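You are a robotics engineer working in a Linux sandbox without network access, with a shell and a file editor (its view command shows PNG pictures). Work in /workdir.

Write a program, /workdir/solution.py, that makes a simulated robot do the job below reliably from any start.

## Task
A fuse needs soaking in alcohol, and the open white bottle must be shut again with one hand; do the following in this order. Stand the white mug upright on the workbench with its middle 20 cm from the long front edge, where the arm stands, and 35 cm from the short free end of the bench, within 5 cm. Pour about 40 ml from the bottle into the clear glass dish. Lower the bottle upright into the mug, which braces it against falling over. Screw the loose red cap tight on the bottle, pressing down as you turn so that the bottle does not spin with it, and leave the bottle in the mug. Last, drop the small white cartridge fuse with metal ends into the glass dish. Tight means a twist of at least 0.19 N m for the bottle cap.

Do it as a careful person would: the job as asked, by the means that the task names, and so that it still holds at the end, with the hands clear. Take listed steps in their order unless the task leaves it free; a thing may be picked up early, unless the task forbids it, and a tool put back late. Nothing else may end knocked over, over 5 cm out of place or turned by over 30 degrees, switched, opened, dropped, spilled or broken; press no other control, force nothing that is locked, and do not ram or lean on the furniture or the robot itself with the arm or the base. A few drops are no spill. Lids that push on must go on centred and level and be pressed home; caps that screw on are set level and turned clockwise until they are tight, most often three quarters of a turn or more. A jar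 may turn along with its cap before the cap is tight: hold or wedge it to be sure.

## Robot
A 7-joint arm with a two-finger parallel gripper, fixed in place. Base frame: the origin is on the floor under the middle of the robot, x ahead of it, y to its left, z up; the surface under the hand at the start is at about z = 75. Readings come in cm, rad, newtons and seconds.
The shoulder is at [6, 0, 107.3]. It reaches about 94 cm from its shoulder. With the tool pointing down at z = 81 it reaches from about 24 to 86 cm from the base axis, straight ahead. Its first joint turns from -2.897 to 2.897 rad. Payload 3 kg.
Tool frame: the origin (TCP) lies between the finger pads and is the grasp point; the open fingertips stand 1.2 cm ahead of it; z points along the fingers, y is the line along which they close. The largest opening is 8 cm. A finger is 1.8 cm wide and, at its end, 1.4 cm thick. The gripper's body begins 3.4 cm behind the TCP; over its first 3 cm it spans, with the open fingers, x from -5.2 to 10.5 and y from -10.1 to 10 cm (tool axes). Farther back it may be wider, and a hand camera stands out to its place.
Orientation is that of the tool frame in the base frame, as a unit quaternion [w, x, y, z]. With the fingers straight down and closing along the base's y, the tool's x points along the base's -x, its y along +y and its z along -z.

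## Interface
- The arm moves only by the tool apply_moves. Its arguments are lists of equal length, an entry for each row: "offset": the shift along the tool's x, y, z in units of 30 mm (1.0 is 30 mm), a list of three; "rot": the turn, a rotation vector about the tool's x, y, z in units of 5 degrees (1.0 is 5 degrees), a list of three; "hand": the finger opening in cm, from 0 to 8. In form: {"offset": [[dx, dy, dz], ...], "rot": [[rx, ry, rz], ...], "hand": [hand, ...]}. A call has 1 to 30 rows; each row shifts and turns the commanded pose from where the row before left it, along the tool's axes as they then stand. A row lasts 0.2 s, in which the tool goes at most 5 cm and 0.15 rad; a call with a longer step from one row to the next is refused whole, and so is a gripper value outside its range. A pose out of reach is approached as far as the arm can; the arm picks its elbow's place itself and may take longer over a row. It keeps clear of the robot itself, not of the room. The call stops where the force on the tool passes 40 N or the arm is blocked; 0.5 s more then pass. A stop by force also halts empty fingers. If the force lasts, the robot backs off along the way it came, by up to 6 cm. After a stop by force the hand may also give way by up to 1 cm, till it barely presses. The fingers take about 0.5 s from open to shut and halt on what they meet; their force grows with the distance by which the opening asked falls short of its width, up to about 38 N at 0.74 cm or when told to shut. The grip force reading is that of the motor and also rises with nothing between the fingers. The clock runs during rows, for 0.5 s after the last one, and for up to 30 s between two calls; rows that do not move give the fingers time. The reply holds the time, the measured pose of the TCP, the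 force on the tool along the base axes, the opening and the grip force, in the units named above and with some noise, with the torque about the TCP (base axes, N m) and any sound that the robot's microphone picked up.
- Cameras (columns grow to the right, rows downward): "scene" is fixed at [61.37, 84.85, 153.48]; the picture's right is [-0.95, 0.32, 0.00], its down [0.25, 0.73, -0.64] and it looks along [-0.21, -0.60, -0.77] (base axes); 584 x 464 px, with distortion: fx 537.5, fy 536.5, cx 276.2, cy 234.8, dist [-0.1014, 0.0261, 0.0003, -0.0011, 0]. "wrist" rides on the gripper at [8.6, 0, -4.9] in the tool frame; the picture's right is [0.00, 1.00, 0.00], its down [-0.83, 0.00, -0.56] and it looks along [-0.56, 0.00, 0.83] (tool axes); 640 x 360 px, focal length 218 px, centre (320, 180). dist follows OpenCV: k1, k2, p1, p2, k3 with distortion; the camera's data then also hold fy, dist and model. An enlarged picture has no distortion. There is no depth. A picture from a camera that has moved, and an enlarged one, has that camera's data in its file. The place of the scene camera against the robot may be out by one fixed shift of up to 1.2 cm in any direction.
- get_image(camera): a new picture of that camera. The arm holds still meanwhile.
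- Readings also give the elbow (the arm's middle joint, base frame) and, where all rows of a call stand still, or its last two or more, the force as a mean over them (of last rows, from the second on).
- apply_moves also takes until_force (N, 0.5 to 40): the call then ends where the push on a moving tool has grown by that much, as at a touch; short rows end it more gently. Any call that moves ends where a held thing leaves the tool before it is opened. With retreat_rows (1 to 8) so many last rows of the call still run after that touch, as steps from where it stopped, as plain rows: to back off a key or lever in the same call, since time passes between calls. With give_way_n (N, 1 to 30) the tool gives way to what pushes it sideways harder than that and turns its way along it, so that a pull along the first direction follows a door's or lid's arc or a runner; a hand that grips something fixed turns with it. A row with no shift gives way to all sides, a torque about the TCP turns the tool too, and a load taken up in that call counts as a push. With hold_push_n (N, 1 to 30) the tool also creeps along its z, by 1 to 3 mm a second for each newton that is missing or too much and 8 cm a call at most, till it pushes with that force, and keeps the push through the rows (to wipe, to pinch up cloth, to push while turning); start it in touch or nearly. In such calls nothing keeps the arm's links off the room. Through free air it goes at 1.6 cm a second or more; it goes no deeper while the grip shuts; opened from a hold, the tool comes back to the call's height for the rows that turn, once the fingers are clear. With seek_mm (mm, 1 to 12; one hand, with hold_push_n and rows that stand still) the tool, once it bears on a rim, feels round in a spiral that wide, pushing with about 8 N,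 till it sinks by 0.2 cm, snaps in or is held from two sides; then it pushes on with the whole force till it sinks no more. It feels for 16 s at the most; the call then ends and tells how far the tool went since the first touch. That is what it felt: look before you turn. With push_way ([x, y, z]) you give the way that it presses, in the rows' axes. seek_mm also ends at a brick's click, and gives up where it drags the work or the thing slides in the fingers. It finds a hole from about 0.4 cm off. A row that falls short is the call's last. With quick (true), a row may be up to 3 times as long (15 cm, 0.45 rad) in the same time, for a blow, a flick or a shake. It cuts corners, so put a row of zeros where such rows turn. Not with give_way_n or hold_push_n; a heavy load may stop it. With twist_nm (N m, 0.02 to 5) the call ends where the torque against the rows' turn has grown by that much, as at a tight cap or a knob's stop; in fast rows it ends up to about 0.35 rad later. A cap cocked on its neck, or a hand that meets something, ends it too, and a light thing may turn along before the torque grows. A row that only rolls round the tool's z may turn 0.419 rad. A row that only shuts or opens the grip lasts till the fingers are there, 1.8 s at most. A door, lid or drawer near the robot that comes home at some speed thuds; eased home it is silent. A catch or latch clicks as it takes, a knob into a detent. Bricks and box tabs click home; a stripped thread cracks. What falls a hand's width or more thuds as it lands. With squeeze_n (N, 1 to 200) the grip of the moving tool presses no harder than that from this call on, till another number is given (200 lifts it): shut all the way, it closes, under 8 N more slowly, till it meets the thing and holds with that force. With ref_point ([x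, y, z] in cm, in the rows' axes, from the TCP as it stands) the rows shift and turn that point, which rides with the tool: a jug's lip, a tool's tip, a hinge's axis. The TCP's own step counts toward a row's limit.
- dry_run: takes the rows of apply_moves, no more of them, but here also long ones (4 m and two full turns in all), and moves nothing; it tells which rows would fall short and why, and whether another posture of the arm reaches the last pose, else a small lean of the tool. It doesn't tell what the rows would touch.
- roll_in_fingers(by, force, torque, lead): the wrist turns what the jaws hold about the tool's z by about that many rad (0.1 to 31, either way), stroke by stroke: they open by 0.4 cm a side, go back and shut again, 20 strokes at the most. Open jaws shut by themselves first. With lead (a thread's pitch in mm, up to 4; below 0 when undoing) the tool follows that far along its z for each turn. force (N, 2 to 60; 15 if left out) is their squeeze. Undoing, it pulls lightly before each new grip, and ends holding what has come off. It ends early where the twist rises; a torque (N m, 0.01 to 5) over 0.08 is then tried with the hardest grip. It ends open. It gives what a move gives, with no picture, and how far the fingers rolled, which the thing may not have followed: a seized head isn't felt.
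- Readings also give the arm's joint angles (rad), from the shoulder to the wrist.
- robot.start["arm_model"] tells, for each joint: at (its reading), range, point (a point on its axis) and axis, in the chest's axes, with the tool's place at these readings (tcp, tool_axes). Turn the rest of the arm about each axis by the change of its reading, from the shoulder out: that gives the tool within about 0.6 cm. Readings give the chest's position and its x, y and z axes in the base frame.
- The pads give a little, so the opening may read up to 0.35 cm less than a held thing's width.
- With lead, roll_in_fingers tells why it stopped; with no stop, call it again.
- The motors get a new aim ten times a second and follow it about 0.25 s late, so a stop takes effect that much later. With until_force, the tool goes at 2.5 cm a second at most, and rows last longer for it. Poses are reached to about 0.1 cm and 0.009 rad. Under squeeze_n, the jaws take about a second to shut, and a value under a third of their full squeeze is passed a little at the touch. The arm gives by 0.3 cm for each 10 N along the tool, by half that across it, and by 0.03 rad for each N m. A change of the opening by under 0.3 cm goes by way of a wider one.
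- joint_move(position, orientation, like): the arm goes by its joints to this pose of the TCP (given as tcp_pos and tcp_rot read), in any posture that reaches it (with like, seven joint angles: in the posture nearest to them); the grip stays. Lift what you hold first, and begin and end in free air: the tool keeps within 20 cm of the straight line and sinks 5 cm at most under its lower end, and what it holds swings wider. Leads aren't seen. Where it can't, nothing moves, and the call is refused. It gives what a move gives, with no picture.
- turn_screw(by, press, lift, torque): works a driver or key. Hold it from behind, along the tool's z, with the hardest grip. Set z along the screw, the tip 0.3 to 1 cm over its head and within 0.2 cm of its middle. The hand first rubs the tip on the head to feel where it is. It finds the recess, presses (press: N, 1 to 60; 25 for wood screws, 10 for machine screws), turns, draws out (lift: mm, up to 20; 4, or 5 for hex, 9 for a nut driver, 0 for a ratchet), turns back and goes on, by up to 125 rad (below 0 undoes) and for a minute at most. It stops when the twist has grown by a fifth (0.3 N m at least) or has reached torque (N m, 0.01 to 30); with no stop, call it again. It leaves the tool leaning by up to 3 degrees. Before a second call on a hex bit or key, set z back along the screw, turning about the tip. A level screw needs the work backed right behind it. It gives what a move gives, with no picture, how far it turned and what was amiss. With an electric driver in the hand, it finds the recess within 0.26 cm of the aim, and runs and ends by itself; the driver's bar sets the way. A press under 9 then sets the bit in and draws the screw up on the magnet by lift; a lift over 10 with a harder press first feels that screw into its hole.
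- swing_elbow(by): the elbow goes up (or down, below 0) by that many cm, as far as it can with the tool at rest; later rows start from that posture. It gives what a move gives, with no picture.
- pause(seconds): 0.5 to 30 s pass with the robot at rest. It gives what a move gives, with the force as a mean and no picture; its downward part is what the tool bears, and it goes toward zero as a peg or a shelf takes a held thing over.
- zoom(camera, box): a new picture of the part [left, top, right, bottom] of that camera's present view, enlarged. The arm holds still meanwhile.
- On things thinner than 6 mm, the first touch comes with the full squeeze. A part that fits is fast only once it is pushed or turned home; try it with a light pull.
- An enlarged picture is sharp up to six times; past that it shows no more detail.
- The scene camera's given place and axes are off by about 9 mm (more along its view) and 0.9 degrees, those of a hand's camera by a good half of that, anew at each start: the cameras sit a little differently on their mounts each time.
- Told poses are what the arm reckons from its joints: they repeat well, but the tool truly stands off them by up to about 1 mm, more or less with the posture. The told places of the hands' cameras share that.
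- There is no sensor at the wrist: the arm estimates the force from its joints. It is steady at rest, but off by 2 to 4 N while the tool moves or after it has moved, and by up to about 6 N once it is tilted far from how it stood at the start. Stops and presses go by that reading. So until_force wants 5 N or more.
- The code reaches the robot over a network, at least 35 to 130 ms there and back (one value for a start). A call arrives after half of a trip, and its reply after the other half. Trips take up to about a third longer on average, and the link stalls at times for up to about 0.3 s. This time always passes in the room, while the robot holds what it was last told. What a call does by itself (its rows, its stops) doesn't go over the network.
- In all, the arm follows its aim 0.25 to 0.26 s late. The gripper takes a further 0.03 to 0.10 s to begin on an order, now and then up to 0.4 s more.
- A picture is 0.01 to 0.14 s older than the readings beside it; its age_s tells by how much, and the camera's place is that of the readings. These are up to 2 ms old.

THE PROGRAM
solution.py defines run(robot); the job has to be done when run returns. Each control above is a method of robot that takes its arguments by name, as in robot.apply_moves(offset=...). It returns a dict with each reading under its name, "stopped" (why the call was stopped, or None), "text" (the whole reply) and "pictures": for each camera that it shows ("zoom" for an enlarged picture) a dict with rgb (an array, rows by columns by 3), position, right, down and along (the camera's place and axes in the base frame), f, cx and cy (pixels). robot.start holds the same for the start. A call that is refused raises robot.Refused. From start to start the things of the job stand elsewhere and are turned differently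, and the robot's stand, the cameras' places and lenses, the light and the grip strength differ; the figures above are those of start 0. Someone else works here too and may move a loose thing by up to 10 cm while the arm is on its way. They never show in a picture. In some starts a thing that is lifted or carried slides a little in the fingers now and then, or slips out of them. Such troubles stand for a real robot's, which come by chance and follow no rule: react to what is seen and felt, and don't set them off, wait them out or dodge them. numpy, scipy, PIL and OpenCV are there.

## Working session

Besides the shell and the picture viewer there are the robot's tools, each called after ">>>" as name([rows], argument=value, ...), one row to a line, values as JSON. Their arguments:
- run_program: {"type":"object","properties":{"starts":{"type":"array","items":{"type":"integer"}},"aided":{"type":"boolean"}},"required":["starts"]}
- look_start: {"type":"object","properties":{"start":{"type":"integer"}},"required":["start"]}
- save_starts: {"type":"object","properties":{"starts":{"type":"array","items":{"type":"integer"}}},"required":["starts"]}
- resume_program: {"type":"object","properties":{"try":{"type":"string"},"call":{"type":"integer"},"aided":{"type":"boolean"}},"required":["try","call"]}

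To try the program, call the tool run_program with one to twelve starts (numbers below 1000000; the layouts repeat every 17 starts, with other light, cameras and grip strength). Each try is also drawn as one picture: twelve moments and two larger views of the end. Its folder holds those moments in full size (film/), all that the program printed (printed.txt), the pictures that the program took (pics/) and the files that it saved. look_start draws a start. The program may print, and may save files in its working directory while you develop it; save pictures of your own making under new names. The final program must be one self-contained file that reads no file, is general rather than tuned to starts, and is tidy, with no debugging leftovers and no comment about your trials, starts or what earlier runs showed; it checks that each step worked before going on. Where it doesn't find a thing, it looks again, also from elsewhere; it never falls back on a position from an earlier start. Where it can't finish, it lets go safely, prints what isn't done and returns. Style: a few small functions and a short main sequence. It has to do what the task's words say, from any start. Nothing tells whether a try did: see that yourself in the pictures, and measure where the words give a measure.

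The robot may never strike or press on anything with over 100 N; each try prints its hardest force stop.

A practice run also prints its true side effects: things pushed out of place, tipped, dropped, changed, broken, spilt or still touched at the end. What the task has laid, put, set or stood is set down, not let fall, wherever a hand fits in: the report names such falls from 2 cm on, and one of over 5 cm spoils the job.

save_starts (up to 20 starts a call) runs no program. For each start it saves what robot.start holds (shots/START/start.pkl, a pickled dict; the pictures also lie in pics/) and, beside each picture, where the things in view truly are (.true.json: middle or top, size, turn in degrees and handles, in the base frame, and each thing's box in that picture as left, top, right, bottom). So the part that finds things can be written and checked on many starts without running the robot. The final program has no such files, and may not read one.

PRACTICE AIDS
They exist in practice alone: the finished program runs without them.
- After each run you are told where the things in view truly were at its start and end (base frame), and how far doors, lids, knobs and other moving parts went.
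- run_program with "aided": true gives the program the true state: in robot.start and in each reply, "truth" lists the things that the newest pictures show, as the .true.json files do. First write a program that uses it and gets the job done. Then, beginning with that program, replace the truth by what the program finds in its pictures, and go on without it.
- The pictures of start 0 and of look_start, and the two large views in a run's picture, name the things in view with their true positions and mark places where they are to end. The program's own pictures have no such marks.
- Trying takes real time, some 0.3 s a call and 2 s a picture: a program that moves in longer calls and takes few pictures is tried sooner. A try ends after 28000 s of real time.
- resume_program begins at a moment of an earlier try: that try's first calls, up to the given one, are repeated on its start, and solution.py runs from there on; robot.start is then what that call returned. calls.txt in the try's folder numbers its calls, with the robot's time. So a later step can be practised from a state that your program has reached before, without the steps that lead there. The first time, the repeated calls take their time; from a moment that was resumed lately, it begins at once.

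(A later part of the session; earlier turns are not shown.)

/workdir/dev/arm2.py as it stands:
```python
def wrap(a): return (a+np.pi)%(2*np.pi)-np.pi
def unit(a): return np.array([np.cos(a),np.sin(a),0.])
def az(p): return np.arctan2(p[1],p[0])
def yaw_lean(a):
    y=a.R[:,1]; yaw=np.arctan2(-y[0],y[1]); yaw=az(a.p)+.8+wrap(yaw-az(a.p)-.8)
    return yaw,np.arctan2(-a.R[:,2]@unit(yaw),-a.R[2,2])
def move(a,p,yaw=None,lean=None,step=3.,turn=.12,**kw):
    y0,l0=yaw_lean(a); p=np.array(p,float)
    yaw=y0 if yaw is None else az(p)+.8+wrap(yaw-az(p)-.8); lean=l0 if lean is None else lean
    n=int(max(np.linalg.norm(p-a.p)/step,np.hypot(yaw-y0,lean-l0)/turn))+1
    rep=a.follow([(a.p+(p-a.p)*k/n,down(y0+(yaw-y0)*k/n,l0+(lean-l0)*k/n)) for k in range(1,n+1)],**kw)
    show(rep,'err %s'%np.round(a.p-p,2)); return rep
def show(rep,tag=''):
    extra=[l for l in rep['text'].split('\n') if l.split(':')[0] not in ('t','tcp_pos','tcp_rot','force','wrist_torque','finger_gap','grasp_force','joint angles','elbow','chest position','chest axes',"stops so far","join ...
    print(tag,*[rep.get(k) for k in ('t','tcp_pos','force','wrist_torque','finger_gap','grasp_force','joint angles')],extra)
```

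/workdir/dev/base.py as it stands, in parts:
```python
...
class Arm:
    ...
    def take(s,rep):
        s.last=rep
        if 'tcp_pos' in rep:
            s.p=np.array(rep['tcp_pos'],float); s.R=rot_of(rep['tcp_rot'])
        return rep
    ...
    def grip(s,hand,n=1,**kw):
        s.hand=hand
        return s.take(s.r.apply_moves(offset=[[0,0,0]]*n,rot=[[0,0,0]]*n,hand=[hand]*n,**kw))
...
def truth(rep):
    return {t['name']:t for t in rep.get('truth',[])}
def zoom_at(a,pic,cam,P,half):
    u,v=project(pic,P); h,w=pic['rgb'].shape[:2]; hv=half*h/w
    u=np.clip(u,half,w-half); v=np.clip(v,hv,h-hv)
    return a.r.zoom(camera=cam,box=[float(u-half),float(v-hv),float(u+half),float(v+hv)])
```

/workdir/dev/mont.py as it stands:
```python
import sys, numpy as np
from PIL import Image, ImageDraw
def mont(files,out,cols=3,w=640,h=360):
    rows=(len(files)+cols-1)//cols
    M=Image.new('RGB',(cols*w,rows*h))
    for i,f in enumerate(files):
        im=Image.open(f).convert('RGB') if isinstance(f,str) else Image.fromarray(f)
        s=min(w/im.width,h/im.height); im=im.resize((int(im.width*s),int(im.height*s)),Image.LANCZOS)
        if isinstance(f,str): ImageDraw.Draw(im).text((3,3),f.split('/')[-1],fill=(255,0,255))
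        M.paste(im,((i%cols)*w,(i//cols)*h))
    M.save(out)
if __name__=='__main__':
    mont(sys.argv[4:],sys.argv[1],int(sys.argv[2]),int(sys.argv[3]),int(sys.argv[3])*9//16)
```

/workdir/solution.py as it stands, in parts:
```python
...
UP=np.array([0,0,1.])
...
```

```bash
cd /workdir; head -16 runs/007_start0/printed.txt | cut -c1-260; tail -14 runs/007_start0/calls.txt
```

```text
err [0.03 0.06 0.02] 112.4 [42.92, 22.06, 95.51] [-1.8, 1.5, -1.8] [0.0, -0.17, -0.04] 8.0 0.0 [-0.058, -0.3, 0.693, 2.77, 0.771, 0.344, -0.838] []
 114.5 [44.97, 45.01, 99.98] [-0.1, 1.1, -0.9] [-0.11, -0.02, 0.12] 8.0 0.1 [0.777, 0.215, 0.086, 1.979, -0.026, 0.949, 0.084] []
err [0.01 0.02 0.09] 115.9 [49.41, 50.32, 93.89] [-1.2, 1.1, -0.5] [-0.08, -0.09, 0.04] 5.02 0.0 [0.782, 0.49, 0.086, 1.737, -0.04, 0.916, 0.089] []
err [ 0.03 -0.02 -0.01] 117.5 [49.43, 50.28, 86.49] [0.7, 1.3, 0.9] [-0.08, 0.09, 0.03] 5.02 0.0 [0.789, 0.606, 0.079, 1.754, -0.068, 0.784, 0.108] []
grip 118.5 [49.42, 50.27, 86.49] [0.6, 1.8, 0.7] [-0.06, 0.11, 0.02] 2.56 38.3 [0.789, 0.606, 0.079, 1.756, -0.068, 0.784, 0.106] ['mean force: [0.74, 1.66, 0.78]']
   T alcohol bottle [49.5, 50.3, 80.9] -127.0 0
err [-0.02 -0.07  0.06] 120.7 [49.38, 50.23, 98.36] [0.3, 1.3, -2.2] [-0.08, 0.06, 0.06] 2.56 37.7 [0.773, 0.433, 0.098, 1.703, -0.052, 1.009, 0.098] []
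   T alcohol bottle [49.4, 50.2, 92.7] -127.0 0
err [ 0.05 -0.07  0.06] 123.1 [28.54, 67.1, 98.36] [-0.1, 1.7, -2.1] [-0.16, -0.02, 0.09] 2.56 38.0 [1.086, 0.581, 0.204, 1.477, -0.12, 1.094, 0.515] []
   T alcohol bottle [28.5, 67.1, 92.7] -127.0 0
   T mug [29.9, 65.9, 79.7] -42.0 0
err [-0.06 -0.01  0.05] 127.7 [28.43, 67.16, 88.55] [-0.2, 1.9, -0.6] [-0.05, -0.13, 0.22] 2.56 38.5 [1.122, 0.702, 0.155, 1.536, -0.131, 0.913, 0.524] []
STOP stopped in row 9: the force on the tool changed by as much as was asked; the commanded pose now lies on the row's line, as far along as the tool got
err [-0.08 -0.    1.2 ] 130.0 [28.41, 67.17, 87.2] [-0.7, 1.9, 0.1] [-0.11, 0.02, 0.12] 2.56 37.9 [1.124, 0.723, 0.155, 1.534, -0.134, 0.894, 0.527] ["stopped in row 9: the force on the tool changed by as much as was asked; the commanded pose now lies on the r
 131.2 [28.4, 67.16, 87.18] [-0.8, 1.7, -0.6] [-0.03, 0.04, 0.13] 4.96 0.0 [1.124, 0.724, 0.155, 1.536, -0.134, 0.894, 0.527] ['mean force: [-0.64, 1.81, -0.16]']
   T alcohol bottle [28.5, 67.2, 81.6] -127.0 0
124 142.2 s apply_moves
125 148.7 s apply_moves
126 149.7 s apply_moves
127 149.7 s get_image
128 150.9 s apply_moves
129 150.9 s get_image
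130 154.2 s apply_moves
131 154.3 s get_image
132 156.4 s apply_moves
133 156.5 s get_image
134 159.2 s apply_moves
135 159.2 s get_image
136 160.7 s apply_moves
137 160.8 s get_image
```

```bash
cd /workdir; cat dev/base.py dev/arm2.py > solution.py; cat >> solution.py <<'E'
def tr(a,*names):
    T=truth(a.last)
    return [(T[n]['centre'][2],T[n]['yaw'],T[n].get('tilt')) for n in names if n in T]
def run(robot):
    a=Arm(robot); a.hand=0
    z=lambda n:[[0,0,0]]*n
    for k in range(22):
        rep=a.take(robot.apply_moves(offset=z(6),rot=[[0,0,.75]]*4+z(2),hand=[0]*6,hold_push_n=25,twist_nm=.5))
        print(k,rep['tcp_pos'],rep['force'],rep['wrist_torque'],rep['joint angles'][6],round(np.degrees(yaw_lean(a)[0])),tr(a,'bottle cap','alcohol bottle','mug'),rep['stopped'],rep.get('sound'),[x for x in rep if x not in robot.start and x!='mean force'])
        if rep['stopped'] or rep['joint angles'][6]>1.8: break
    pic=robot.get_image(camera='wrist')['pictures']['wrist']; zoom_at(a,pic,'wrist',a.p,110)
E
```

```text
(no output)
```

>>> resume_program(try="runs/007_start0", call=133, aided=true)

```text
start 0: the program ran to its end; ended at 194 s after 23 calls; force stops 0; side effects: alcohol cap is still touched; picture: runs/008_start0/film.png
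truly, at the start (base frame, cm): mug middle [68.0, 27.9, 79.7], turned -56.0 degrees; workbench top top [80.6, 45.3, 75.0], turned -135.0 degrees; alcohol bottle middle [49.4, 50.3, 80.9], turned -127.0 degrees; glass dish middle [52.3, 31.5, 76.6], turned -153.0 degrees; cartridge fuse middle [31.8, 48.8, 75.3], turned -135.0 degrees; bottle cap middle [43.8, 36.8, 75.7], turned -135.0 degrees
truly, at the end (base frame, cm): mug middle [29.9, 65.9, 79.7], turned -43.0 degrees; workbench top top [80.6, 45.3, 75.0], turned -135.0 degrees; alcohol bottle middle [28.6, 67.4, 81.6], turned 177.0 degrees; glass dish middle [52.3, 31.5, 76.6], turned -153.0 degrees; cartridge fuse middle [31.8, 48.8, 75.3], turned -135.0 degrees; bottle cap middle [28.6, 67.4, 87.1], turned 127.0 degrees; cross screwdriver middle [49.9, 76.0, 76.5], turned -130.0 degrees; antistatic brush middle [60.9, 76.5, 75.6], turned -127.0 degrees; controller board middle [61.5, 61.5, 75.8], turned -38.0 degrees
truly, parts that move: fume extractor switch turns from -12 (shut) to 12 (open) degrees: -12 at the start, -12 to -12 on the way, -12 at the end; extractor rotor turns from 0 (shut) to 360 (open) degrees: 0 at the start, 0 to 0 on the way, 0 at the end
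7.2, -39.0, 1), (81.6, -129.0, 0), (79.7, -42.0, 0)] None None ["joints allow a turn about the tool's z of"]
8 [28.5, 67.41, 87.88] [-1.1, 2.6, 24.8] [-0.32, 0.0, 0.13] -0.88 127 [(87.2, -53.0, 1), (81.6, -129.0, 0), (79.7, -42.0, 0)] None None ["joints allow a turn about the tool's z of"]
9 [28.52, 67.46, 87.86] [0.3, 2.2, 25.5] [-0.33, 0.15, 0.09] -0.637 112 [(87.2, -68.0, 1), (81.6, -129.0, 0), (79.7, -42.0, 0)] None None ["joints allow a turn about the tool's z of"]
10 [28.55, 67.43, 87.84] [-0.4, 3.6, 25.2] [-0.55, 0.05, 0.14] -0.394 97 [(87.2, -84.0, 1), (81.6, -130.0, 0), (79.7, -42.0, 0)] None None ["joints allow a turn about the tool's z of"]
11 [28.57, 67.43, 87.83] [-2.1, 1.1, 24.7] [-0.39, 0.02, 0.05] -0.152 82 [(87.2, -99.0, 0), (81.6, -130.0, 0), (79.7, -42.0, 0)] None None ["joints allow a turn about the tool's z of"]
12 [28.57, 67.41, 87.81] [0.2, 2.5, 25.4] [-0.29, -0.11, 0.08] 0.086 67 [(87.2, -113.0, 0), (81.6, -130.0, 0), (79.7, -42.0, 0)] None None ["joints allow a turn about the tool's z of"]
13 [28.61, 67.4, 87.8] [0.5, 0.7, 25.0] [-0.43, -0.06, 0.07] 0.326 52 [(87.1, -129.0, 0), (81.6, -130.0, 0), (79.7, -42.0, 0)] None None ["joints allow a turn about the tool's z of"]
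14 [28.6, 67.4, 87.78] [0.7, -0.4, 25.8] [-0.3, 0.06, 0.1] 0.572 37 [(87.1, -144.0, 0), (81.6, -131.0, 0), (79.7, -42.0, 0)] None None ["joints allow a turn about the tool's z of"]
15 [28.62, 67.36, 87.78] [0.5, 0.4, 24.4] [-0.28, -0.02, -0.04] 0.808 22 [(87.1, -159.0, 1), (81.6, -131.0, 0), (79.7, -42.0, 0)] None None ["joints allow a turn about the tool's z of"]
16 [28.61, 67.38, 87.77] [-0.5, 1.4, 25.2] [-0.59, -0.01, 0.13] 1.049 7 [(87.1, -173.0, 0), (81.6, -131.0, 0), (79.7, -42.0, 0)] None None ["joints allow a turn about the tool's z of"]
17 [28.67, 67.37, 87.76] [1.4, -2.0, 24.9] [-0.22, -0.06, 0.09] 1.29 -8 [(87.1, 172.0, 0), (81.6, -139.0, 0), (79.7, -43.0, 0)] None None ["joints allow a turn about the tool's z of"]
18 [28.69, 67.38, 87.74] [3.0, -1.4, 25.4] [-0.3, 0.13, 0.1] 1.534 -23 [(87.1, 156.0, 0), (81.6, -153.0, 0), (79.7, -43.0, 0)] None None ["joints allow a turn about the tool's z of"]
19 [28.62, 67.37, 87.74] [1.6, -1.0, 25.3] [-0.34, 0.04, 0.19] 1.773 -38 [(87.1, 142.0, 0), (81.6, -168.0, 0), (79.7, -43.0, 0)] None None ["joints allow a turn about the tool's z of"]
20 [28.62, 67.34, 87.74] [1.4, -0.1, 24.6] [-0.35, 0.0, 0.13] 2.011 -53 [(87.1, 127.0, 0), (81.6, 177.0, 0), (79.7, -43.0, 0)] None None ["joints allow a turn about the tool's z of"]
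```

```bash
cd /workdir; cut -c1-150 runs/008_start0/printed.txt | head -8; P=runs/008_start0/pics; python3 dev/mont.py pics/m.png 2 640 $(ls $P/*png | tail -2)
```

```text
0 [28.44, 67.31, 88.02] [-3.0, -1.2, 23.8] [-0.28, -0.03, 0.03] -2.813 247 [(87.4, 66.0, 0), (81.6, -127.0, 0), (79.7, -42.0, 0)] None None ["joints a
1 [28.4, 67.34, 88.01] [-2.1, -1.4, 25.0] [-0.37, 0.03, 0.2] -2.571 232 [(87.3, 52.0, 0), (81.6, -127.0, 0), (79.7, -42.0, 0)] None None ["joints allo
2 [28.4, 67.35, 87.99] [-2.1, 0.1, 23.5] [-0.23, -0.01, 0.13] -2.323 217 [(87.3, 36.0, 0), (81.6, -127.0, 0), (79.7, -42.0, 0)] None None ["joints all
3 [28.44, 67.35, 87.98] [-1.1, 1.2, 24.6] [-0.32, 0.08, 0.11] -2.086 202 [(87.3, 21.0, 1), (81.6, -128.0, 0), (79.7, -42.0, 0)] None None ["joints all
4 [28.41, 67.37, 87.96] [-0.4, 1.5, 25.3] [-0.43, -0.11, 0.06] -1.843 187 [(87.3, 7.0, 0), (81.6, -128.0, 0), (79.7, -42.0, 0)] None None ["joints all
5 [28.46, 67.39, 87.93] [-1.8, 0.6, 24.3] [-0.35, -0.15, 0.08] -1.599 172 [(87.3, -9.0, 1), (81.6, -128.0, 0), (79.7, -42.0, 0)] None None ["joints al
6 [28.45, 67.39, 87.92] [-0.1, 2.9, 24.5] [-0.33, -0.03, 0.11] -1.36 157 [(87.3, -23.0, 1), (81.6, -129.0, 0), (79.7, -42.0, 0)] None None ["joints al
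7 [28.5, 67.43, 87.9] [-0.7, 1.0, 24.0] [-0.41, -0.04, 0.03] -1.115 142 [(87.2, -39.0, 1), (81.6, -129.0, 0), (79.7, -42.0, 0)] None None ["joints all
```

View /workdir/pics/m.png

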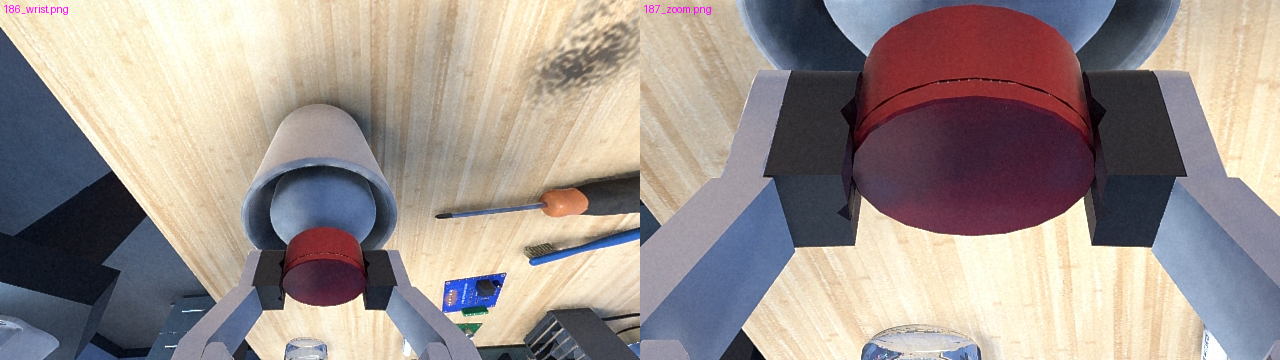

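```bash
cd /workdir; cat dev/base.py dev/arm2.py > solution.py; cat >> solution.py <<'E'
def tr(a,*names):
    T=truth(a.last)
    return [(T[n]['centre'][2],T[n]['yaw']) for n in names if n in T]
def run(robot):
    a=Arm(robot); a.hand=0
    z=lambda n:[[0,0,0]]*n
    def turn(deg,n,tw,push=30):
        a.take(robot.apply_moves(offset=z(4),rot=z(4),hand=[0]*4,hold_push_n=push)); t0=a.last['wrist_torque'][2]; y0=yaw_lean(a)[0]
        rep=a.take(robot.apply_moves(offset=z(n),rot=[[0,0,deg/5/n]]*n,hand=[0]*n,hold_push_n=push,twist_nm=tw))
        print(tw,'z',rep['tcp_pos'][2],rep['force'][2],'tq',t0,rep['wrist_torque'][2],'q7',rep['joint angles'][6],'turned',round(np.degrees(wrap(y0-yaw_lean(a)[0])),1),tr(a,'bottle cap','alcohol bottle','mug'),'STOP' if rep['stopped'] else '')
    for tw in (.1,.1,.15,.15,.2,.2,.25,.25,.3,.3,.35,.35,1,1,1): turn(10,5,tw)
    turn(np.degrees(1.1-a.last['joint angles'][6]),20,2)
    print('regrip')
    a.grip(5); y=yaw_lean(a)[0]; move(a,a.p,y+np.radians(200),0,turn=.14); a.grip(0)
    for k in range(4): turn(10,5,1)
    for tw in (.1,.1,.15,.15,.2,.2,.25,.25,.3,.3,.35,.35,.4,.4,.45,.5,1,1,1): turn(10,5,tw)
E
```

```text
(no output)
```

>>> resume_program(try="runs/007_start0", call=133, aided=true)

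```text
start 0: the program ran to its end; ended at 284 s after 81 calls; force stops 0; side effects: alcohol bottle is still touched; alcohol cap is still touched; picture: runs/009_start0/film.png
truly, at the start (base frame, cm): mug middle [68.0, 27.9, 79.7], turned -56.0 degrees; workbench top top [80.6, 45.3, 75.0], turned -135.0 degrees; alcohol bottle middle [49.4, 50.3, 80.9], turned -127.0 degrees; glass dish middle [52.3, 31.5, 76.6], turned -153.0 degrees; cartridge fuse middle [31.8, 48.8, 75.3], turned -135.0 degrees; bottle cap middle [43.8, 36.8, 75.7], turned -135.0 degrees
truly, at the end (base frame, cm): mug middle [27.5, 69.0, 79.7], turned -105.0 degrees; workbench top top [80.6, 45.3, 75.0], turned -135.0 degrees; alcohol bottle middle [28.3, 71.1, 81.6], turned 86.0 degrees; glass dish middle [52.3, 31.5, 76.6], turned -153.0 degrees; cartridge fuse middle [31.8, 48.8, 75.3], turned -135.0 degrees; bottle cap middle [28.4, 71.1, 87.1], turned 47.0 degrees; cross screwdriver middle [49.9, 76.0, 76.5], turned -130.0 degrees; magnifying glass middle [26.2, 96.9, 75.9], turned -115.0 degrees; antistatic brush middle [60.9, 76.5, 75.6], turned -127.0 degrees; controller board middle [61.5, 61.5, 75.8], turned -38.0 degrees; cleaning cloth middle [45.8, 108.1, 75.3], its own corners [[44.6, 124.9, 75.3], [29.2, 107.2, 75.3], [46.8, 91.3, 75.4], [62.7, 109.2, 75.3]], 100% lying open
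109.0 [(87.1, -167.0), (81.6, -129.0), (79.7, -44.0)] 
regrip
err [-0.29 -0.26 -1.71] 214.3 [28.64, 67.73, 85.96] [-0.6, 1.8, -0.6] [-0.15, 0.03, 0.04] 5.02 0.1 [0.841, 0.836, 0.517, 1.487, -0.45, 0.939, -2.246] []
1 z 86.66 29.0 tq 0.06 0.28 q7 -2.086 turned 9.6 [(87.1, -168.0), (81.6, -130.0), (79.7, -45.0)] 
1 z 86.67 29.5 tq 0.15 0.16 q7 -1.925 turned 9.4 [(87.1, -178.0), (81.6, -140.0), (79.7, -46.0)] 
1 z 86.66 29.9 tq 0.07 0.31 q7 -1.766 turned 9.5 [(87.1, 172.0), (81.6, -150.0), (79.7, -46.0)] 
1 z 86.66 29.8 tq 0.12 0.15 q7 -1.604 turned 9.9 [(87.1, 162.0), (81.6, -160.0), (79.7, -46.0)] 
0.1 z 86.67 2.7 tq -0.02 0.06 q7 -1.593 turned 0.3 [(87.1, 161.0), (81.6, -161.0), (79.7, -47.0)] STOP
0.1 z 86.66 4.5 tq 0.04 0.07 q7 -1.59 turned 0.1 [(87.1, 161.0), (81.6, -160.0), (79.7, -47.0)] STOP
0.15 z 86.69 7.1 tq 0.11 0.13 q7 -1.585 turned 0.1 [(87.1, 161.0), (81.6, -161.0), (79.7, -47.0)] STOP
0.15 z 86.69 5.6 tq 0.13 0.12 q7 -1.541 turned 2.6 [(87.1, 158.0), (81.6, -163.0), (79.7, -50.0)] STOP
0.2 z 86.7 6.0 tq 0.08 0.15 q7 -1.525 turned 0.8 [(87.1, 157.0), (81.6, -164.0), (79.7, -52.0)] STOP
0.2 z 86.67 6.4 tq 0.09 0.14 q7 -1.401 turned 7.6 [(87.1, 150.0), (81.6, -171.0), (79.7, -58.0)] STOP
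0.25 z 86.64 29.7 tq 0.15 0.24 q7 -1.25 turned 9.4 [(87.1, 140.0), (81.6, 179.0), (79.7, -65.0)] 
0.25 z 86.68 6.3 tq 0.08 0.09 q7 -1.227 turned 0.9 [(87.1, 139.0), (81.6, 178.0), (79.7, -66.0)] STOP
0.3 z 86.67 6.6 tq 0.0 0.02 q7 -1.192 turned 2.1 [(87.1, 137.0), (81.6, 176.0), (79.8, -68.0)] STOP
0.3 z 86.69 5.9 tq 0.07 0.11 q7 -1.037 turned 9.5 [(87.1, 128.0), (81.6, 167.0), (79.7, -75.0)] STOP
0.35 z 86.66 7.3 tq 0.07 0.1 q7 -0.892 turned 9.2 [(87.1, 118.0), (81.6, 157.0), (79.7, -79.0)] STOP
0.35 z 86.67 7.6 tq 0.08 0.14 q7 -0.801 turned 5.6 [(87.1, 113.0), (81.6, 152.0), (79.7, -84.0)] STOP
0.4 z 86.65 28.7 tq 0.11 0.19 q7 -0.654 turned 9.3 [(87.1, 104.0), (81.6, 143.0), (79.7, -89.0)] 
0.4 z 86.68 7.8 tq 0.07 0.13 q7 -0.538 turned 6.7 [(87.1, 97.0), (81.6, 136.0), (79.7, -91.0)] STOP
0.45 z 86.64 31.4 tq 0.12 0.32 q7 -0.386 turned 9.5 [(87.1, 87.0), (81.6, 126.0), (79.7, -98.0)] 
0.5 z 86.64 31.0 tq 0.1 0.24 q7 -0.227 turned 9.3 [(87.1, 77.0), (81.6, 116.0), (79.7, -100.0)] 
1 z 86.63 29.8 tq 0.16 0.25 q7 -0.063 turned 9.8 [(87.1, 67.0), (81.6, 106.0), (79.7, -103.0)] 
1 z 86.65 29.3 tq 0.09 0.27 q7 0.098 turned 9.5 [(87.1, 57.0), (81.6, 97.0), (79.7, -104.0)] 
1 z 86.66 28.2 tq 0.08 0.21 q7 0.262 turned 10.0 [(87.1, 47.0), (81.6, 86.0), (79.7, -105.0)]
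```

```bash
cd /workdir; cut -c1-150 $(ls -d runs/* | tail -1)/printed.txt | head -24
```

```text
0.1 z 88.06 1.4 tq 0.02 0.05 q7 -2.971 turned 5.0 [(87.4, 76.0), (81.6, -126.0), (79.7, -42.0)] STOP
0.1 z 88.0 29.9 tq 0.29 0.01 q7 -2.806 turned 9.9 [(87.4, 66.0), (81.6, -126.0), (79.7, -42.0)] 
0.15 z 88.04 5.2 tq 0.01 0.07 q7 -2.744 turned 3.7 [(87.4, 62.0), (81.6, -126.0), (79.7, -42.0)] STOP
0.15 z 88.02 29.2 tq 0.09 0.01 q7 -2.578 turned 10.2 [(87.4, 52.0), (81.6, -126.0), (79.8, -42.0)] 
0.2 z 88.0 30.0 tq 0.06 0.11 q7 -2.412 turned 10.1 [(87.3, 42.0), (81.6, -126.0), (79.8, -43.0)] 
0.2 z 87.99 29.0 tq 0.13 0.16 q7 -2.25 turned 9.9 [(87.3, 32.0), (81.6, -126.0), (79.8, -43.0)] 
0.25 z 87.96 28.4 tq 0.1 0.05 q7 -2.086 turned 9.8 [(87.3, 22.0), (81.6, -127.0), (79.7, -43.0)] 
0.25 z 87.95 29.2 tq 0.01 0.12 q7 -1.932 turned 9.9 [(87.3, 13.0), (81.6, -127.0), (79.7, -43.0)] 
0.3 z 87.92 29.3 tq 0.08 0.12 q7 -1.763 turned 10.3 [(87.3, 2.0), (81.6, -127.0), (79.7, -43.0)] 
0.3 z 87.91 29.9 tq 0.06 0.1 q7 -1.607 turned 9.7 [(87.3, -8.0), (81.6, -127.0), (79.7, -43.0)] 
0.35 z 87.88 28.1 tq 0.07 0.04 q7 -1.442 turned 10.4 [(87.3, -18.0), (81.6, -127.0), (79.7, -43.0)] 
0.35 z 87.87 28.9 tq 0.04 0.01 q7 -1.288 turned 9.6 [(87.2, -27.0), (81.6, -128.0), (79.7, -44.0)] 
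1 z 87.85 30.3 tq 0.02 0.06 q7 -1.127 turned 10.4 [(87.2, -38.0), (81.6, -128.0), (79.7, -44.0)] 
1 z 87.84 28.7 tq 0.07 0.08 q7 -0.972 turned 9.6 [(87.2, -47.0), (81.6, -128.0), (79.7, -44.0)] 
1 z 87.83 29.3 tq 0.07 0.17 q7 -0.805 turned 10.3 [(87.2, -58.0), (81.6, -128.0), (79.7, -44.0)] 
2 z 87.69 29.2 tq 0.15 0.11 q7 0.948 turned 109.0 [(87.1, -167.0), (81.6, -129.0), (79.7, -44.0)] 
regrip
err [-0.29 -0.26 -1.71] 214.3 [28.64, 67.73, 85.96] [-0.6, 1.8, -0.6] [-0.15, 0.03, 0.04] 5.02 0.1 [0.841, 0.836, 0.517, 1.487, -0.45, 0.939, -2.246] 
1 z 86.66 29.0 tq 0.06 0.28 q7 -2.086 turned 9.6 [(87.1, -168.0), (81.6, -130.0), (79.7, -45.0)] 
1 z 86.67 29.5 tq 0.15 0.16 q7 -1.925 turned 9.4 [(87.1, -178.0), (81.6, -140.0), (79.7, -46.0)] 
1 z 86.66 29.9 tq 0.07 0.31 q7 -1.766 turned 9.5 [(87.1, 172.0), (81.6, -150.0), (79.7, -46.0)] 
1 z 86.66 29.8 tq 0.12 0.15 q7 -1.604 turned 9.9 [(87.1, 162.0), (81.6, -160.0), (79.7, -46.0)] 
0.1 z 86.67 2.7 tq -0.02 0.06 q7 -1.593 turned 0.3 [(87.1, 161.0), (81.6, -161.0), (79.7, -47.0)] STOP
0.1 z 86.66 4.5 tq 0.04 0.07 q7 -1.59 turned 0.1 [(87.1, 161.0), (81.6, -160.0), (79.7, -47.0)] STOP
```

```bash
cd /workdir
cat > dev/collect.py <<'E'
import numpy as np, cv2
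from scipy.spatial.transform import Rotation as Rot
TABLE=75.; UP=np.array([0,0,1.]); CAM=np.array([8.6,0,-4.9])
SHAPE={'mug':(3.9,9.5),'bottle':(2.8,11.8),'dish':(4.1,3.2),'cap':(1.65,1.5),'fuse':(1.6,.6)}
def wrap(a): return (a+np.pi)%(2*np.pi)-np.pi
def unit(a): return np.array([np.cos(a),np.sin(a),0.])
def az(p): return np.arctan2(p[1],p[0])
def at(p,h): return np.array([p[0],p[1],TABLE+h])
def facing(yaw,lean=0.): return (Rot.from_euler('z',yaw)*Rot.from_euler('y',np.pi+lean)).as_matrix()
def wrist_yaw(p,yaw): return az(p)+.8+wrap(yaw-az(p)-.8)
class Arm:
    def __init__(s,robot):
        s.robot=robot; s.hand=8.; s.T={}; s.note(robot.start)
    def see(s,rep):
        for t in rep.get('truth',[]): s.T[t['name']]=t
        return rep
    def note(s,rep,tag=''):
        s.last=s.see(rep); s.p=np.array(rep['tcp_pos'],float); s.R=Rot.from_quat(np.roll(rep['tcp_rot'],-1)).as_matrix()
        s.yaw=wrist_yaw(s.p,np.arctan2(-s.R[0,1],s.R[1,1])); s.lean=np.arctan2(-s.R[:,2]@unit(s.yaw),-s.R[2,2])
        extra=[l[:150] for l in rep['text'].split('\n') if l.split(':')[0] not in ('t','tcp_pos','tcp_rot','force','mean force','wrist_torque','finger_gap','grasp_force','joint angles','elbow','chest position','chest axes','stops so far',"joints allow a turn about the tool's z of")]
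        print(' ',*[rep.get(k) for k in ('t','tcp_pos','force','wrist_torque','finger_gap','grasp_force','joint angles')],extra or '',{k[:9]:(*t['centre'],t['yaw'],t['tilt']) for k,t in s.T.items() if k in NAMES.values()})
        return rep
    def rows(s,off,rot,**kw):
        return s.note(s.robot.apply_moves(offset=np.asarray(off,float).tolist(),rot=np.asarray(rot,float).tolist(),hand=[s.hand]*len(off),**kw))
    def follow(s,poses,**kw):
        for i in range(0,len(poses),30):
            p,R=s.p,s.R; off=[];rot=[]
            for q,Q in poses[i:i+30]:
                off.append(R.T@(q-p)/3); rot.append(Rot.from_matrix(R.T@Q).as_rotvec(degrees=True)/5); p,R=q,Q
            if s.rows(off,rot,**kw)['stopped']: return False
        return True
    def move(s,p,yaw=None,lean=None,step=3.,**kw):
        yaw=s.yaw if yaw is None else wrist_yaw(p,yaw); lean=s.lean if lean is None else lean
        n=int(max(np.linalg.norm(p-s.p)/step,np.hypot(yaw-s.yaw,lean-s.lean)/.13))+1
        return s.follow([(s.p+(p-s.p)*k,facing(s.yaw+(yaw-s.yaw)*k,s.lean+(lean-s.lean)*k)) for k in np.arange(1,n+1)/n],**kw)
    def still(s,n=1,**kw): return s.rows(np.zeros((n,3)),np.zeros((n,3)),**kw)
    def grip(s,hand,**kw):
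        s.hand=hand; return s.still(**kw)['finger_gap']
    def travel(s,p,yaw,lean=0.):
        if s.p[2]<TABLE+22: s.move(at(s.p,23))
        like=[az(p),.4,0,1.8,0,1.,az(p)-wrist_yaw(p,yaw)]
        s.note(s.robot.joint_move(position=list(map(float,p)),orientation=np.roll(Rot.from_matrix(facing(yaw,lean)).as_quat(),1).tolist(),like=like))
    def pic(s,tag):
        rep=s.see(s.robot.get_image(camera='wrist')); s.last_pic=rep['pictures']['wrist']; s.keep(tag,s.last_pic); return s.last_pic
    def zoom(s,tag,P,half):
        pic=s.last_pic; d=P-pic['position']; z=d@pic['along']; u=320+pic['f']*d@pic['right']/z; v=180+pic['f']*d@pic['down']/z
        h=np.clip(half*pic['f']/z,30,180); w=h*16/9; u=np.clip(u,w,640-w); v=np.clip(v,h,360-h)
        s.keep(tag,s.robot.zoom(camera='wrist',box=[float(x) for x in (u-w,v-h,u+w,v+h)])['pictures']['zoom'])
    def keep(s,tag,pic):
        import copy
        SAVE.append(dict(tag=tag,pic=pic,p=s.p,R=s.R,gap=s.last['finger_gap'],T=copy.deepcopy(s.T)))
SAVE=[]
NAMES={'mug':'mug','bottle':'alcohol bottle','dish':'glass dish','cap':'bottle cap','fuse':'cartridge fuse'}
def pos(a,n):
    t=a.T.get(NAMES[n])
    if t is None:
        w=a.T['workbench top']; f=unit(np.radians(w['yaw'])); u=np.array([f[1],-f[0],0]); return at(np.array(a.T['cartridge fuse']['centre'])-17*u,0)
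    p=at(t['centre'],0)
    return p-1.9*unit(np.radians(t['yaw'])) if n=='mug' else p
def box(x,y,z): return np.stack(np.meshgrid(*[np.linspace(l,h,int((h-l)/1.2)+2) for l,h in (x,y,z)]),-1).reshape(-1,3)
BODY=np.vstack([box((-3.2,3.2),(-10.3,10.3),(-10,-3.4)),box((-5.2,11),(-2.8,2.8),(-10,-3.4)),box((-5,5),(-5,5),(-26,-10))])
def clearance(p,R,opening,obs):
    P=np.vstack([BODY]+[box((-1,1),(opening/2,opening/2+2),(-3.4,1.2))*[1,k,1] for k in (-1,1)])@R.T+p
    return min(np.maximum(np.hypot(*(P-c)[:,:2].T)-r,P[:,2]-c[2]-h).min() for c,r,h in obs)
def obstacles(a,*skip):
    o=[(pos(a,n),*SHAPE[n]) for n in SHAPE if n not in skip]
    if 'mug' not in skip: o.append((pos(a,'mug')+5.7*unit(np.radians(a.T['mug']['yaw'])),2.,8.7))
    return o
def top_yaw(a,p,opening,yaws,*skip):
    obs=obstacles(a,*skip)
    return max(yaws,key=lambda y:min(clearance(p,facing(y),opening,obs),2.5)-.3*abs(wrap(y-az(p)-.4)))
def hover(a,n,pose):
    for k in range(4):
        c=pos(a,n); p,yaw,lean=pose(c)
        if k==0: a.travel(at(p,max(25,p[2]-TABLE)),yaw)
        else: a.move(at(a.p,max(20,a.p[2]-TABLE)))
        a.move(at(p,a.p[2]-TABLE),yaw,lean); a.move(p); a.pic('hover_'+n); a.zoom('hoverz_'+n,at(pos(a,n),SHAPE[n][1]),SHAPE[n][0]+1.5)
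        if np.linalg.norm(pos(a,n)-c)<.7: return pos(a,n)
        print('MOVED',n,c,pos(a,n))
def place_mug(a,goal):
    def pose(m):
        h=np.radians(a.T['mug']['yaw']); obs=obstacles(a,'mug')
        def score(s,k):
            y=s+k*np.pi/2; g=at(m+3.65*unit(s),7.8)
            return min(clearance(g,facing(y),3.5,obs),2)-2*max(0,np.cos(s-h)-.3)*3-.4*abs(wrap(y-az(m)-.6))-.3*max(0,np.hypot(*g[:2])-76)
        s,k=max(((s,k) for s in np.arange(0,6.28,.26) for k in (-1,1)),key=lambda x:score(*x))
        return at(m+3.65*unit(s),16),s+k*np.pi/2,0
    a.hand=3.5; m=hover(a,'mug',pose); a.move(at(a.p,7.8),step=1.,until_force=10); a.grip(0,squeeze_n=200)
    off=m-at(a.p,0); a.move(at(a.p,7.8+4.5),step=1.5); a.pic('held_mug')
    b=pos(a,'bottle'); d=goal-m; d/=np.linalg.norm(d); n=np.cross(UP,d); lat=(b-m)@n
    if abs(lat)<12.5: a.move(at(a.p,7.8+13.5)); 
    a.move(at(goal-off,a.p[2]-TABLE),step=2.5); a.pic('held_mug2'); a.move(at(a.p,8.8),step=1.5); a.move(at(a.p,6.5),step=.3,until_force=6); a.grip(3.5); a.move(at(a.p,18)); a.pic('placed_mug')
def neck_carry(a,to,floor):
    a.hand=5
    b=hover(a,'bottle',lambda c:(at(c,18),top_yaw(a,at(c,11.5),5,az(c)+np.arange(-1.2,1.9,.3),'bottle'),0))
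    a.move(at(b,11.5),step=1,until_force=10); a.grip(0,squeeze_n=200); a.move(at(b,11.5+(11 if floor else 4.5)),step=1.5); a.pic('held_neck')
    if floor: to=pos(a,'mug')
    a.move(at(to,a.p[2]-TABLE),step=2); a.pic('held_neck2')
    a.move(at(to,11.5+floor-.6),step=.45,until_force=6); a.grip(5); top=a.p[2]+.3; a.move(at(a.p,19)); a.pic('placed_bottle'); return top
LEAN=np.radians(62)
def side_heading(a,b):
    obs=obstacles(a,'bottle'); r=np.hypot(*b[:2]); best=(-9,0,0)
    for d in np.radians(np.arange(50,101 if r<70 else 86 if r<76 else 71,5)):
        A=az(b)-d; R=facing(A+np.pi,LEAN); c=min(clearance(at(b,6.2)-k*R[:,2],R,8,obs) for k in (0,3.5,7))
        best=max(best,(min(c,2)-abs(d-1.3),c,A))
    return best[1:]
def pour(a):
    b=pos(a,'bottle'); c,A=side_heading(a,b); print('SIDE',c,np.degrees(az(b)-A))
    if c<1:
        cand=[b+r*unit(t) for r in (4,8,12,16,20) for t in np.arange(0,6.28,.4)]
        w=a.T['workbench top']; f=unit(np.radians(w['yaw']))
        for q in cand:
            if 8<40-(q-np.array(w['top']))@f<26 and min(np.linalg.norm(q-o)-r for o,r,h in obstacles(a,'bottle'))>5.5 and side_heading(a,q)[0]>1.5: break
        else: print('NO STAGE'); return
        print('STAGE',q); neck_carry(a,q,0)
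    def pose(b):
        A=side_heading(a,b)[1]; return at(b-.3*unit(A),6.2)-7*facing(A+np.pi,LEAN)[:,2],A+np.pi,LEAN
    a.hand=8; b=hover(a,'bottle',pose); A0=a.yaw-np.pi; g=at(b-.3*unit(A0),6.2)
    a.move(g,step=1,until_force=10); a.grip(0,squeeze_n=200); a.pic('side_grip')
    lip=a.R.T@(at(b+1.2*unit(A0),11.8)-a.p)
    a.move(at(g,11),step=1.5); a.pic('side_lift')
    d=pos(a,'dish'); A=az(d)-np.radians(70)
    def pose(t):
        R=facing(A+np.pi,LEAN-t); L=at(d-(.8+max(0,.75-t)*10)*unit(A),max(2.4+11.8*np.cos(t)+1.6*np.sin(t),4.2+3.8*np.cos(t)+1.6*np.sin(t)))
        return L-R@lip,R
    a.move(at(pose(0)[0],11),A+np.pi,LEAN,step=2); a.pic('level0'); d=pos(a,'dish'); a.move(pose(0)[0]); a.pic('level0'); a.zoom('level0z',at(d,2),5)
    def tilt(t0,t1,step): return a.follow([pose(t) for t in np.radians(np.linspace(t0,t1,int(np.ceil(abs(t1-t0)/step))+1)[1:])])
    tilt(0,55,4); a.pic('tilt55'); t=55
    for t1 in (66,72,75,78,81):
        tilt(t,t1,1.5); a.note(a.robot.pause(seconds=3)); a.pic('tilt%d'%t1); t=t1
    tilt(t,55,3); a.pic('back55'); tilt(55,0,4); a.still(5); a.pic('level81'); a.zoom('level81z',at(d,2),5)
    tilt(0,75,4); tilt(75,85,1.5); a.note(a.robot.pause(seconds=4)); a.pic('tilt85'); tilt(85,55,3); a.pic('back55'); tilt(55,0,4); a.still(5); a.pic('level85'); a.zoom('level85z',at(d,2),5)
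    a.move(at(a.p,11)); a.move(at(g,11),A0+np.pi,LEAN,step=2); a.move(at(g,7.2),step=1); a.move(at(g,5.2),step=.25,until_force=6); a.grip(8); a.move(a.p-7*a.R[:,2]); a.pic('side_placed')
def cap(a,top):
    b=hover(a,'bottle',lambda c:(at(c,19),az(c)+.4,0))
    a.hand=5.2; c=hover(a,'cap',lambda c:(at(c,8.5),top_yaw(a,at(c,1.45),5.2,az(c)+np.arange(-1.5,3.2,.26),'cap'),0))
    a.move(at(c,1.45),step=1,until_force=10); a.grip(0,squeeze_n=200); a.move(at(c,4),step=1); a.pic('held_cap'); a.move(at(c,19)); b=pos(a,'bottle')
    a.move(at(b,19),az(b)+3.3); a.pic('cap_over'); b=pos(a,'bottle'); a.move(at(b,top-TABLE+2.2)); a.move(at(b,top-TABLE-.3),step=.2,until_force=6); a.pic('cap_on')
    a.still(8,hold_push_n=30)
    for k in range(20):
        print('TURN',k); a.rows(np.zeros((5,3)),[[0,0,.6]]*5,hold_push_n=30)
    print('UNLOAD'); a.still(6,hold_push_n=2); a.grip(5.2); a.still(3); a.move(at(a.p,20)); a.pic('capped')
def fuse(a):
    a.hand=2.5; fy=np.radians(a.T['cartridge fuse']['yaw'])+np.pi/2
    f=hover(a,'fuse',lambda c:(at(c,8),top_yaw(a,at(c,1.3),2.5,[fy,fy+np.pi],'fuse'),0))
    a.move(at(f,1.3),step=1,until_force=10); a.grip(0,squeeze_n=15); a.move(at(f,6),step=1.5); a.pic('held_fuse'); d=pos(a,'dish')
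    a.move(at(d,9)); a.pic('fuse_over'); d=pos(a,'dish'); a.move(at(d,3.2),step=1,until_force=10); a.grip(2.); a.move(at(d,10)); a.pic('fuse_in'); a.zoom('fuse_inz',at(d,2),5); a.move(at(d,25))
def run(robot):
    import pickle, traceback
    a=Arm(robot); a.keep('start',robot.start['pictures']['wrist'])
    try:
        for t in np.radians([-20,25,70]):
            a.travel(at(54*unit(t),40),t,np.radians(10)); a.pic('sweep')
        for n in SHAPE: a.zoom('sweepz_'+n,at(pos(a,n),SHAPE[n][1]),SHAPE[n][0]+2)
        w=a.T['workbench top']; f=unit(np.radians(w['yaw'])); goal=at(np.array(w['top'])+21*f+52*np.array([f[1],-f[0],0]),0)
        print('MUG'); place_mug(a,goal); print('POUR'); pour(a); print('LOWER'); top=neck_carry(a,pos(a,'mug'),.7); print('CAP'); cap(a,top); print('FUSE'); fuse(a)
    except Exception: print(traceback.format_exc()[-600:])
    pickle.dump(SAVE,open('data.pkl','wb')); print('\n'*2200)
E
cp dev/collect.py solution.py
```

```text
(no output)
```

>>> run_program(starts=[12,2], aided=true)

```text
start 12: the program ran to its end; ended at 259 s after 182 calls; force stops 0; side effects: none; picture: runs/010_start12/film.png
truly, at the start (base frame, cm): mug middle [70.3, 25.6, 79.7], turned -47.0 degrees; alcohol bottle middle [44.7, 60.2, 80.9], turned 174.0 degrees; glass dish middle [63.7, 41.1, 76.6], turned -102.0 degrees; cartridge fuse middle [38.9, 48.8, 75.3], turned -135.0 degrees; bottle cap middle [50.9, 36.8, 75.7], turned -135.0 degrees
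truly, at the end (base frame, cm): mug middle [31.0, 69.5, 79.7], turned -61.0 degrees; alcohol bottle middle [29.9, 70.9, 81.6], turned 139.0 degrees; glass dish middle [63.7, 41.1, 76.6], turned -102.0 degrees; solder wire dispenser middle [71.6, 46.5, 75.8], turned 47.0 degrees; sensor board middle [77.8, 52.3, 75.6], turned -51.0 degrees; controller board middle [68.6, 61.5, 75.8], turned -38.0 degrees; extractor rotor middle [88.2, 64.2, 81.5], turned to 0.0 degrees (shut 0.0, open 360.0); fume extractor middle [88.7, 64.7, 82.4], turned -45.0 degrees; soldering iron stand middle [95.1, 54.1, 77.9], turned -135.0 degrees; antistatic brush middle [68.0, 76.5, 75.6], turned -127.0 degrees; cross screwdriver middle [56.9, 76.0, 76.5], turned -130.0 degrees
truly, parts that move: fume extractor switch turns from -12 (shut) to 12 (open) degrees: -12 at the start, -12 to -12 on the way, -12 at the end; extractor rotor turns from 0 (shut) to 360 (open) degrees: 0 at the start, 0 to 0 on the way, 0 at the end; temperature knob turns from 0 (shut) to 240 (open) degrees: 0 at the start, 0 to 0 on the way, 0 at the end
0.5] [-0.08, -0.09, -0.14] 2.0 0.2 [0.607, 0.562, 0.014, 1.449, -0.009, 1.133, -1.735]  {'mug': (31.0, 69.5, 79.7, -61.0, 0), 'alcohol b': (29.9, 70.9, 81.6, 139.0, 0), 'glass dis': (63.7, 41.1, 76.6, -102.0, 0), 'cartridge': (63.1, 40.6, 75.7, 45.0, 90), 'bottle ca': (29.9, 70.9, 87.1, 130.0, 0)}

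start 2: the program ran to its end; ended at 233 s after 165 calls; force stops 0; side effects: none; picture: runs/010_start2/film.png
truly, at the start (base frame, cm): mug middle [53.7, -25.8, 79.7], turned -73.0 degrees; workbench top top [89.0, -25.0, 75.0], turned -180.0 degrees; alcohol bottle middle [74.2, 3.3, 80.9], turned 56.0 degrees; glass dish middle [69.3, -12.2, 76.6], turned -145.0 degrees; cartridge fuse middle [57.0, 12.0, 75.3], turned 180.0 degrees; bottle cap middle [57.0, -5.0, 75.7], turned -180.0 degrees
truly, at the end (base frame, cm): mug middle [68.6, 25.4, 79.7], turned -74.0 degrees; workbench top top [89.0, -25.0, 75.0], turned -180.0 degrees; alcohol bottle middle [68.1, 27.1, 81.6], turned 14.0 degrees; glass dish middle [69.3, -12.2, 76.6], turned -145.0 degrees; cartridge fuse middle [51.5, 17.2, 75.3], turned 0.0 degrees; solder wire dispenser middle [78.6, -12.7, 75.8], turned 2.0 degrees; sensor board middle [87.0, -13.0, 75.6], turned -96.0 degrees; controller board middle [87.0, 0.0, 75.8], turned -83.0 degrees; fume extractor switch middle [100.3, -16.3, 88.3], turned to -12.0 degrees (shut -12.0, open 12.0); soldering iron middle [97.8, -23.9, 79.4], turned -90.0 degrees; soldering iron cord middle [87.1, -33.8, 75.7]; extractor rotor middle [102.8, -12.0, 81.5], turned to 0.0 degrees (shut 0.0, open 360.0); fume extractor middle [103.5, -12.0, 82.4], turned -90.0 degrees; soldering iron stand middle [100.5, -24.0, 77.9], turned 180.0 degrees; bottle cap middle [68.1, 27.1, 87.1], turned 91.0 degrees; antistatic brush middle [97.2, 11.0, 75.6], turned -172.0 degrees
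truly, parts that move: fume extractor switch turns from -12 (shut) to 12 (open) degrees: -12 at the start, -12 to -12 on the way, -12 at the end; extractor rotor turns from 0 (shut) to 360 (open) degrees: 0 at the start, 0 to 0 on the way, 0 at the end
9, -0.5] [0.06, -0.03, -0.1] 2.0 0.0 [-0.007, 0.361, -0.206, 1.775, 0.08, 1.016, -1.813]  {'mug': (68.6, 25.4, 79.7, -74.0, 0), 'alcohol b': (68.1, 27.1, 81.6, 14.0, 0), 'glass dis': (69.3, -12.2, 76.6, -145.0, 0), 'cartridge': (51.5, 17.2, 75.3, 0.0, 90), 'bottle ca': (68.1, 27.1, 87.1, 91.0, 0)}
```

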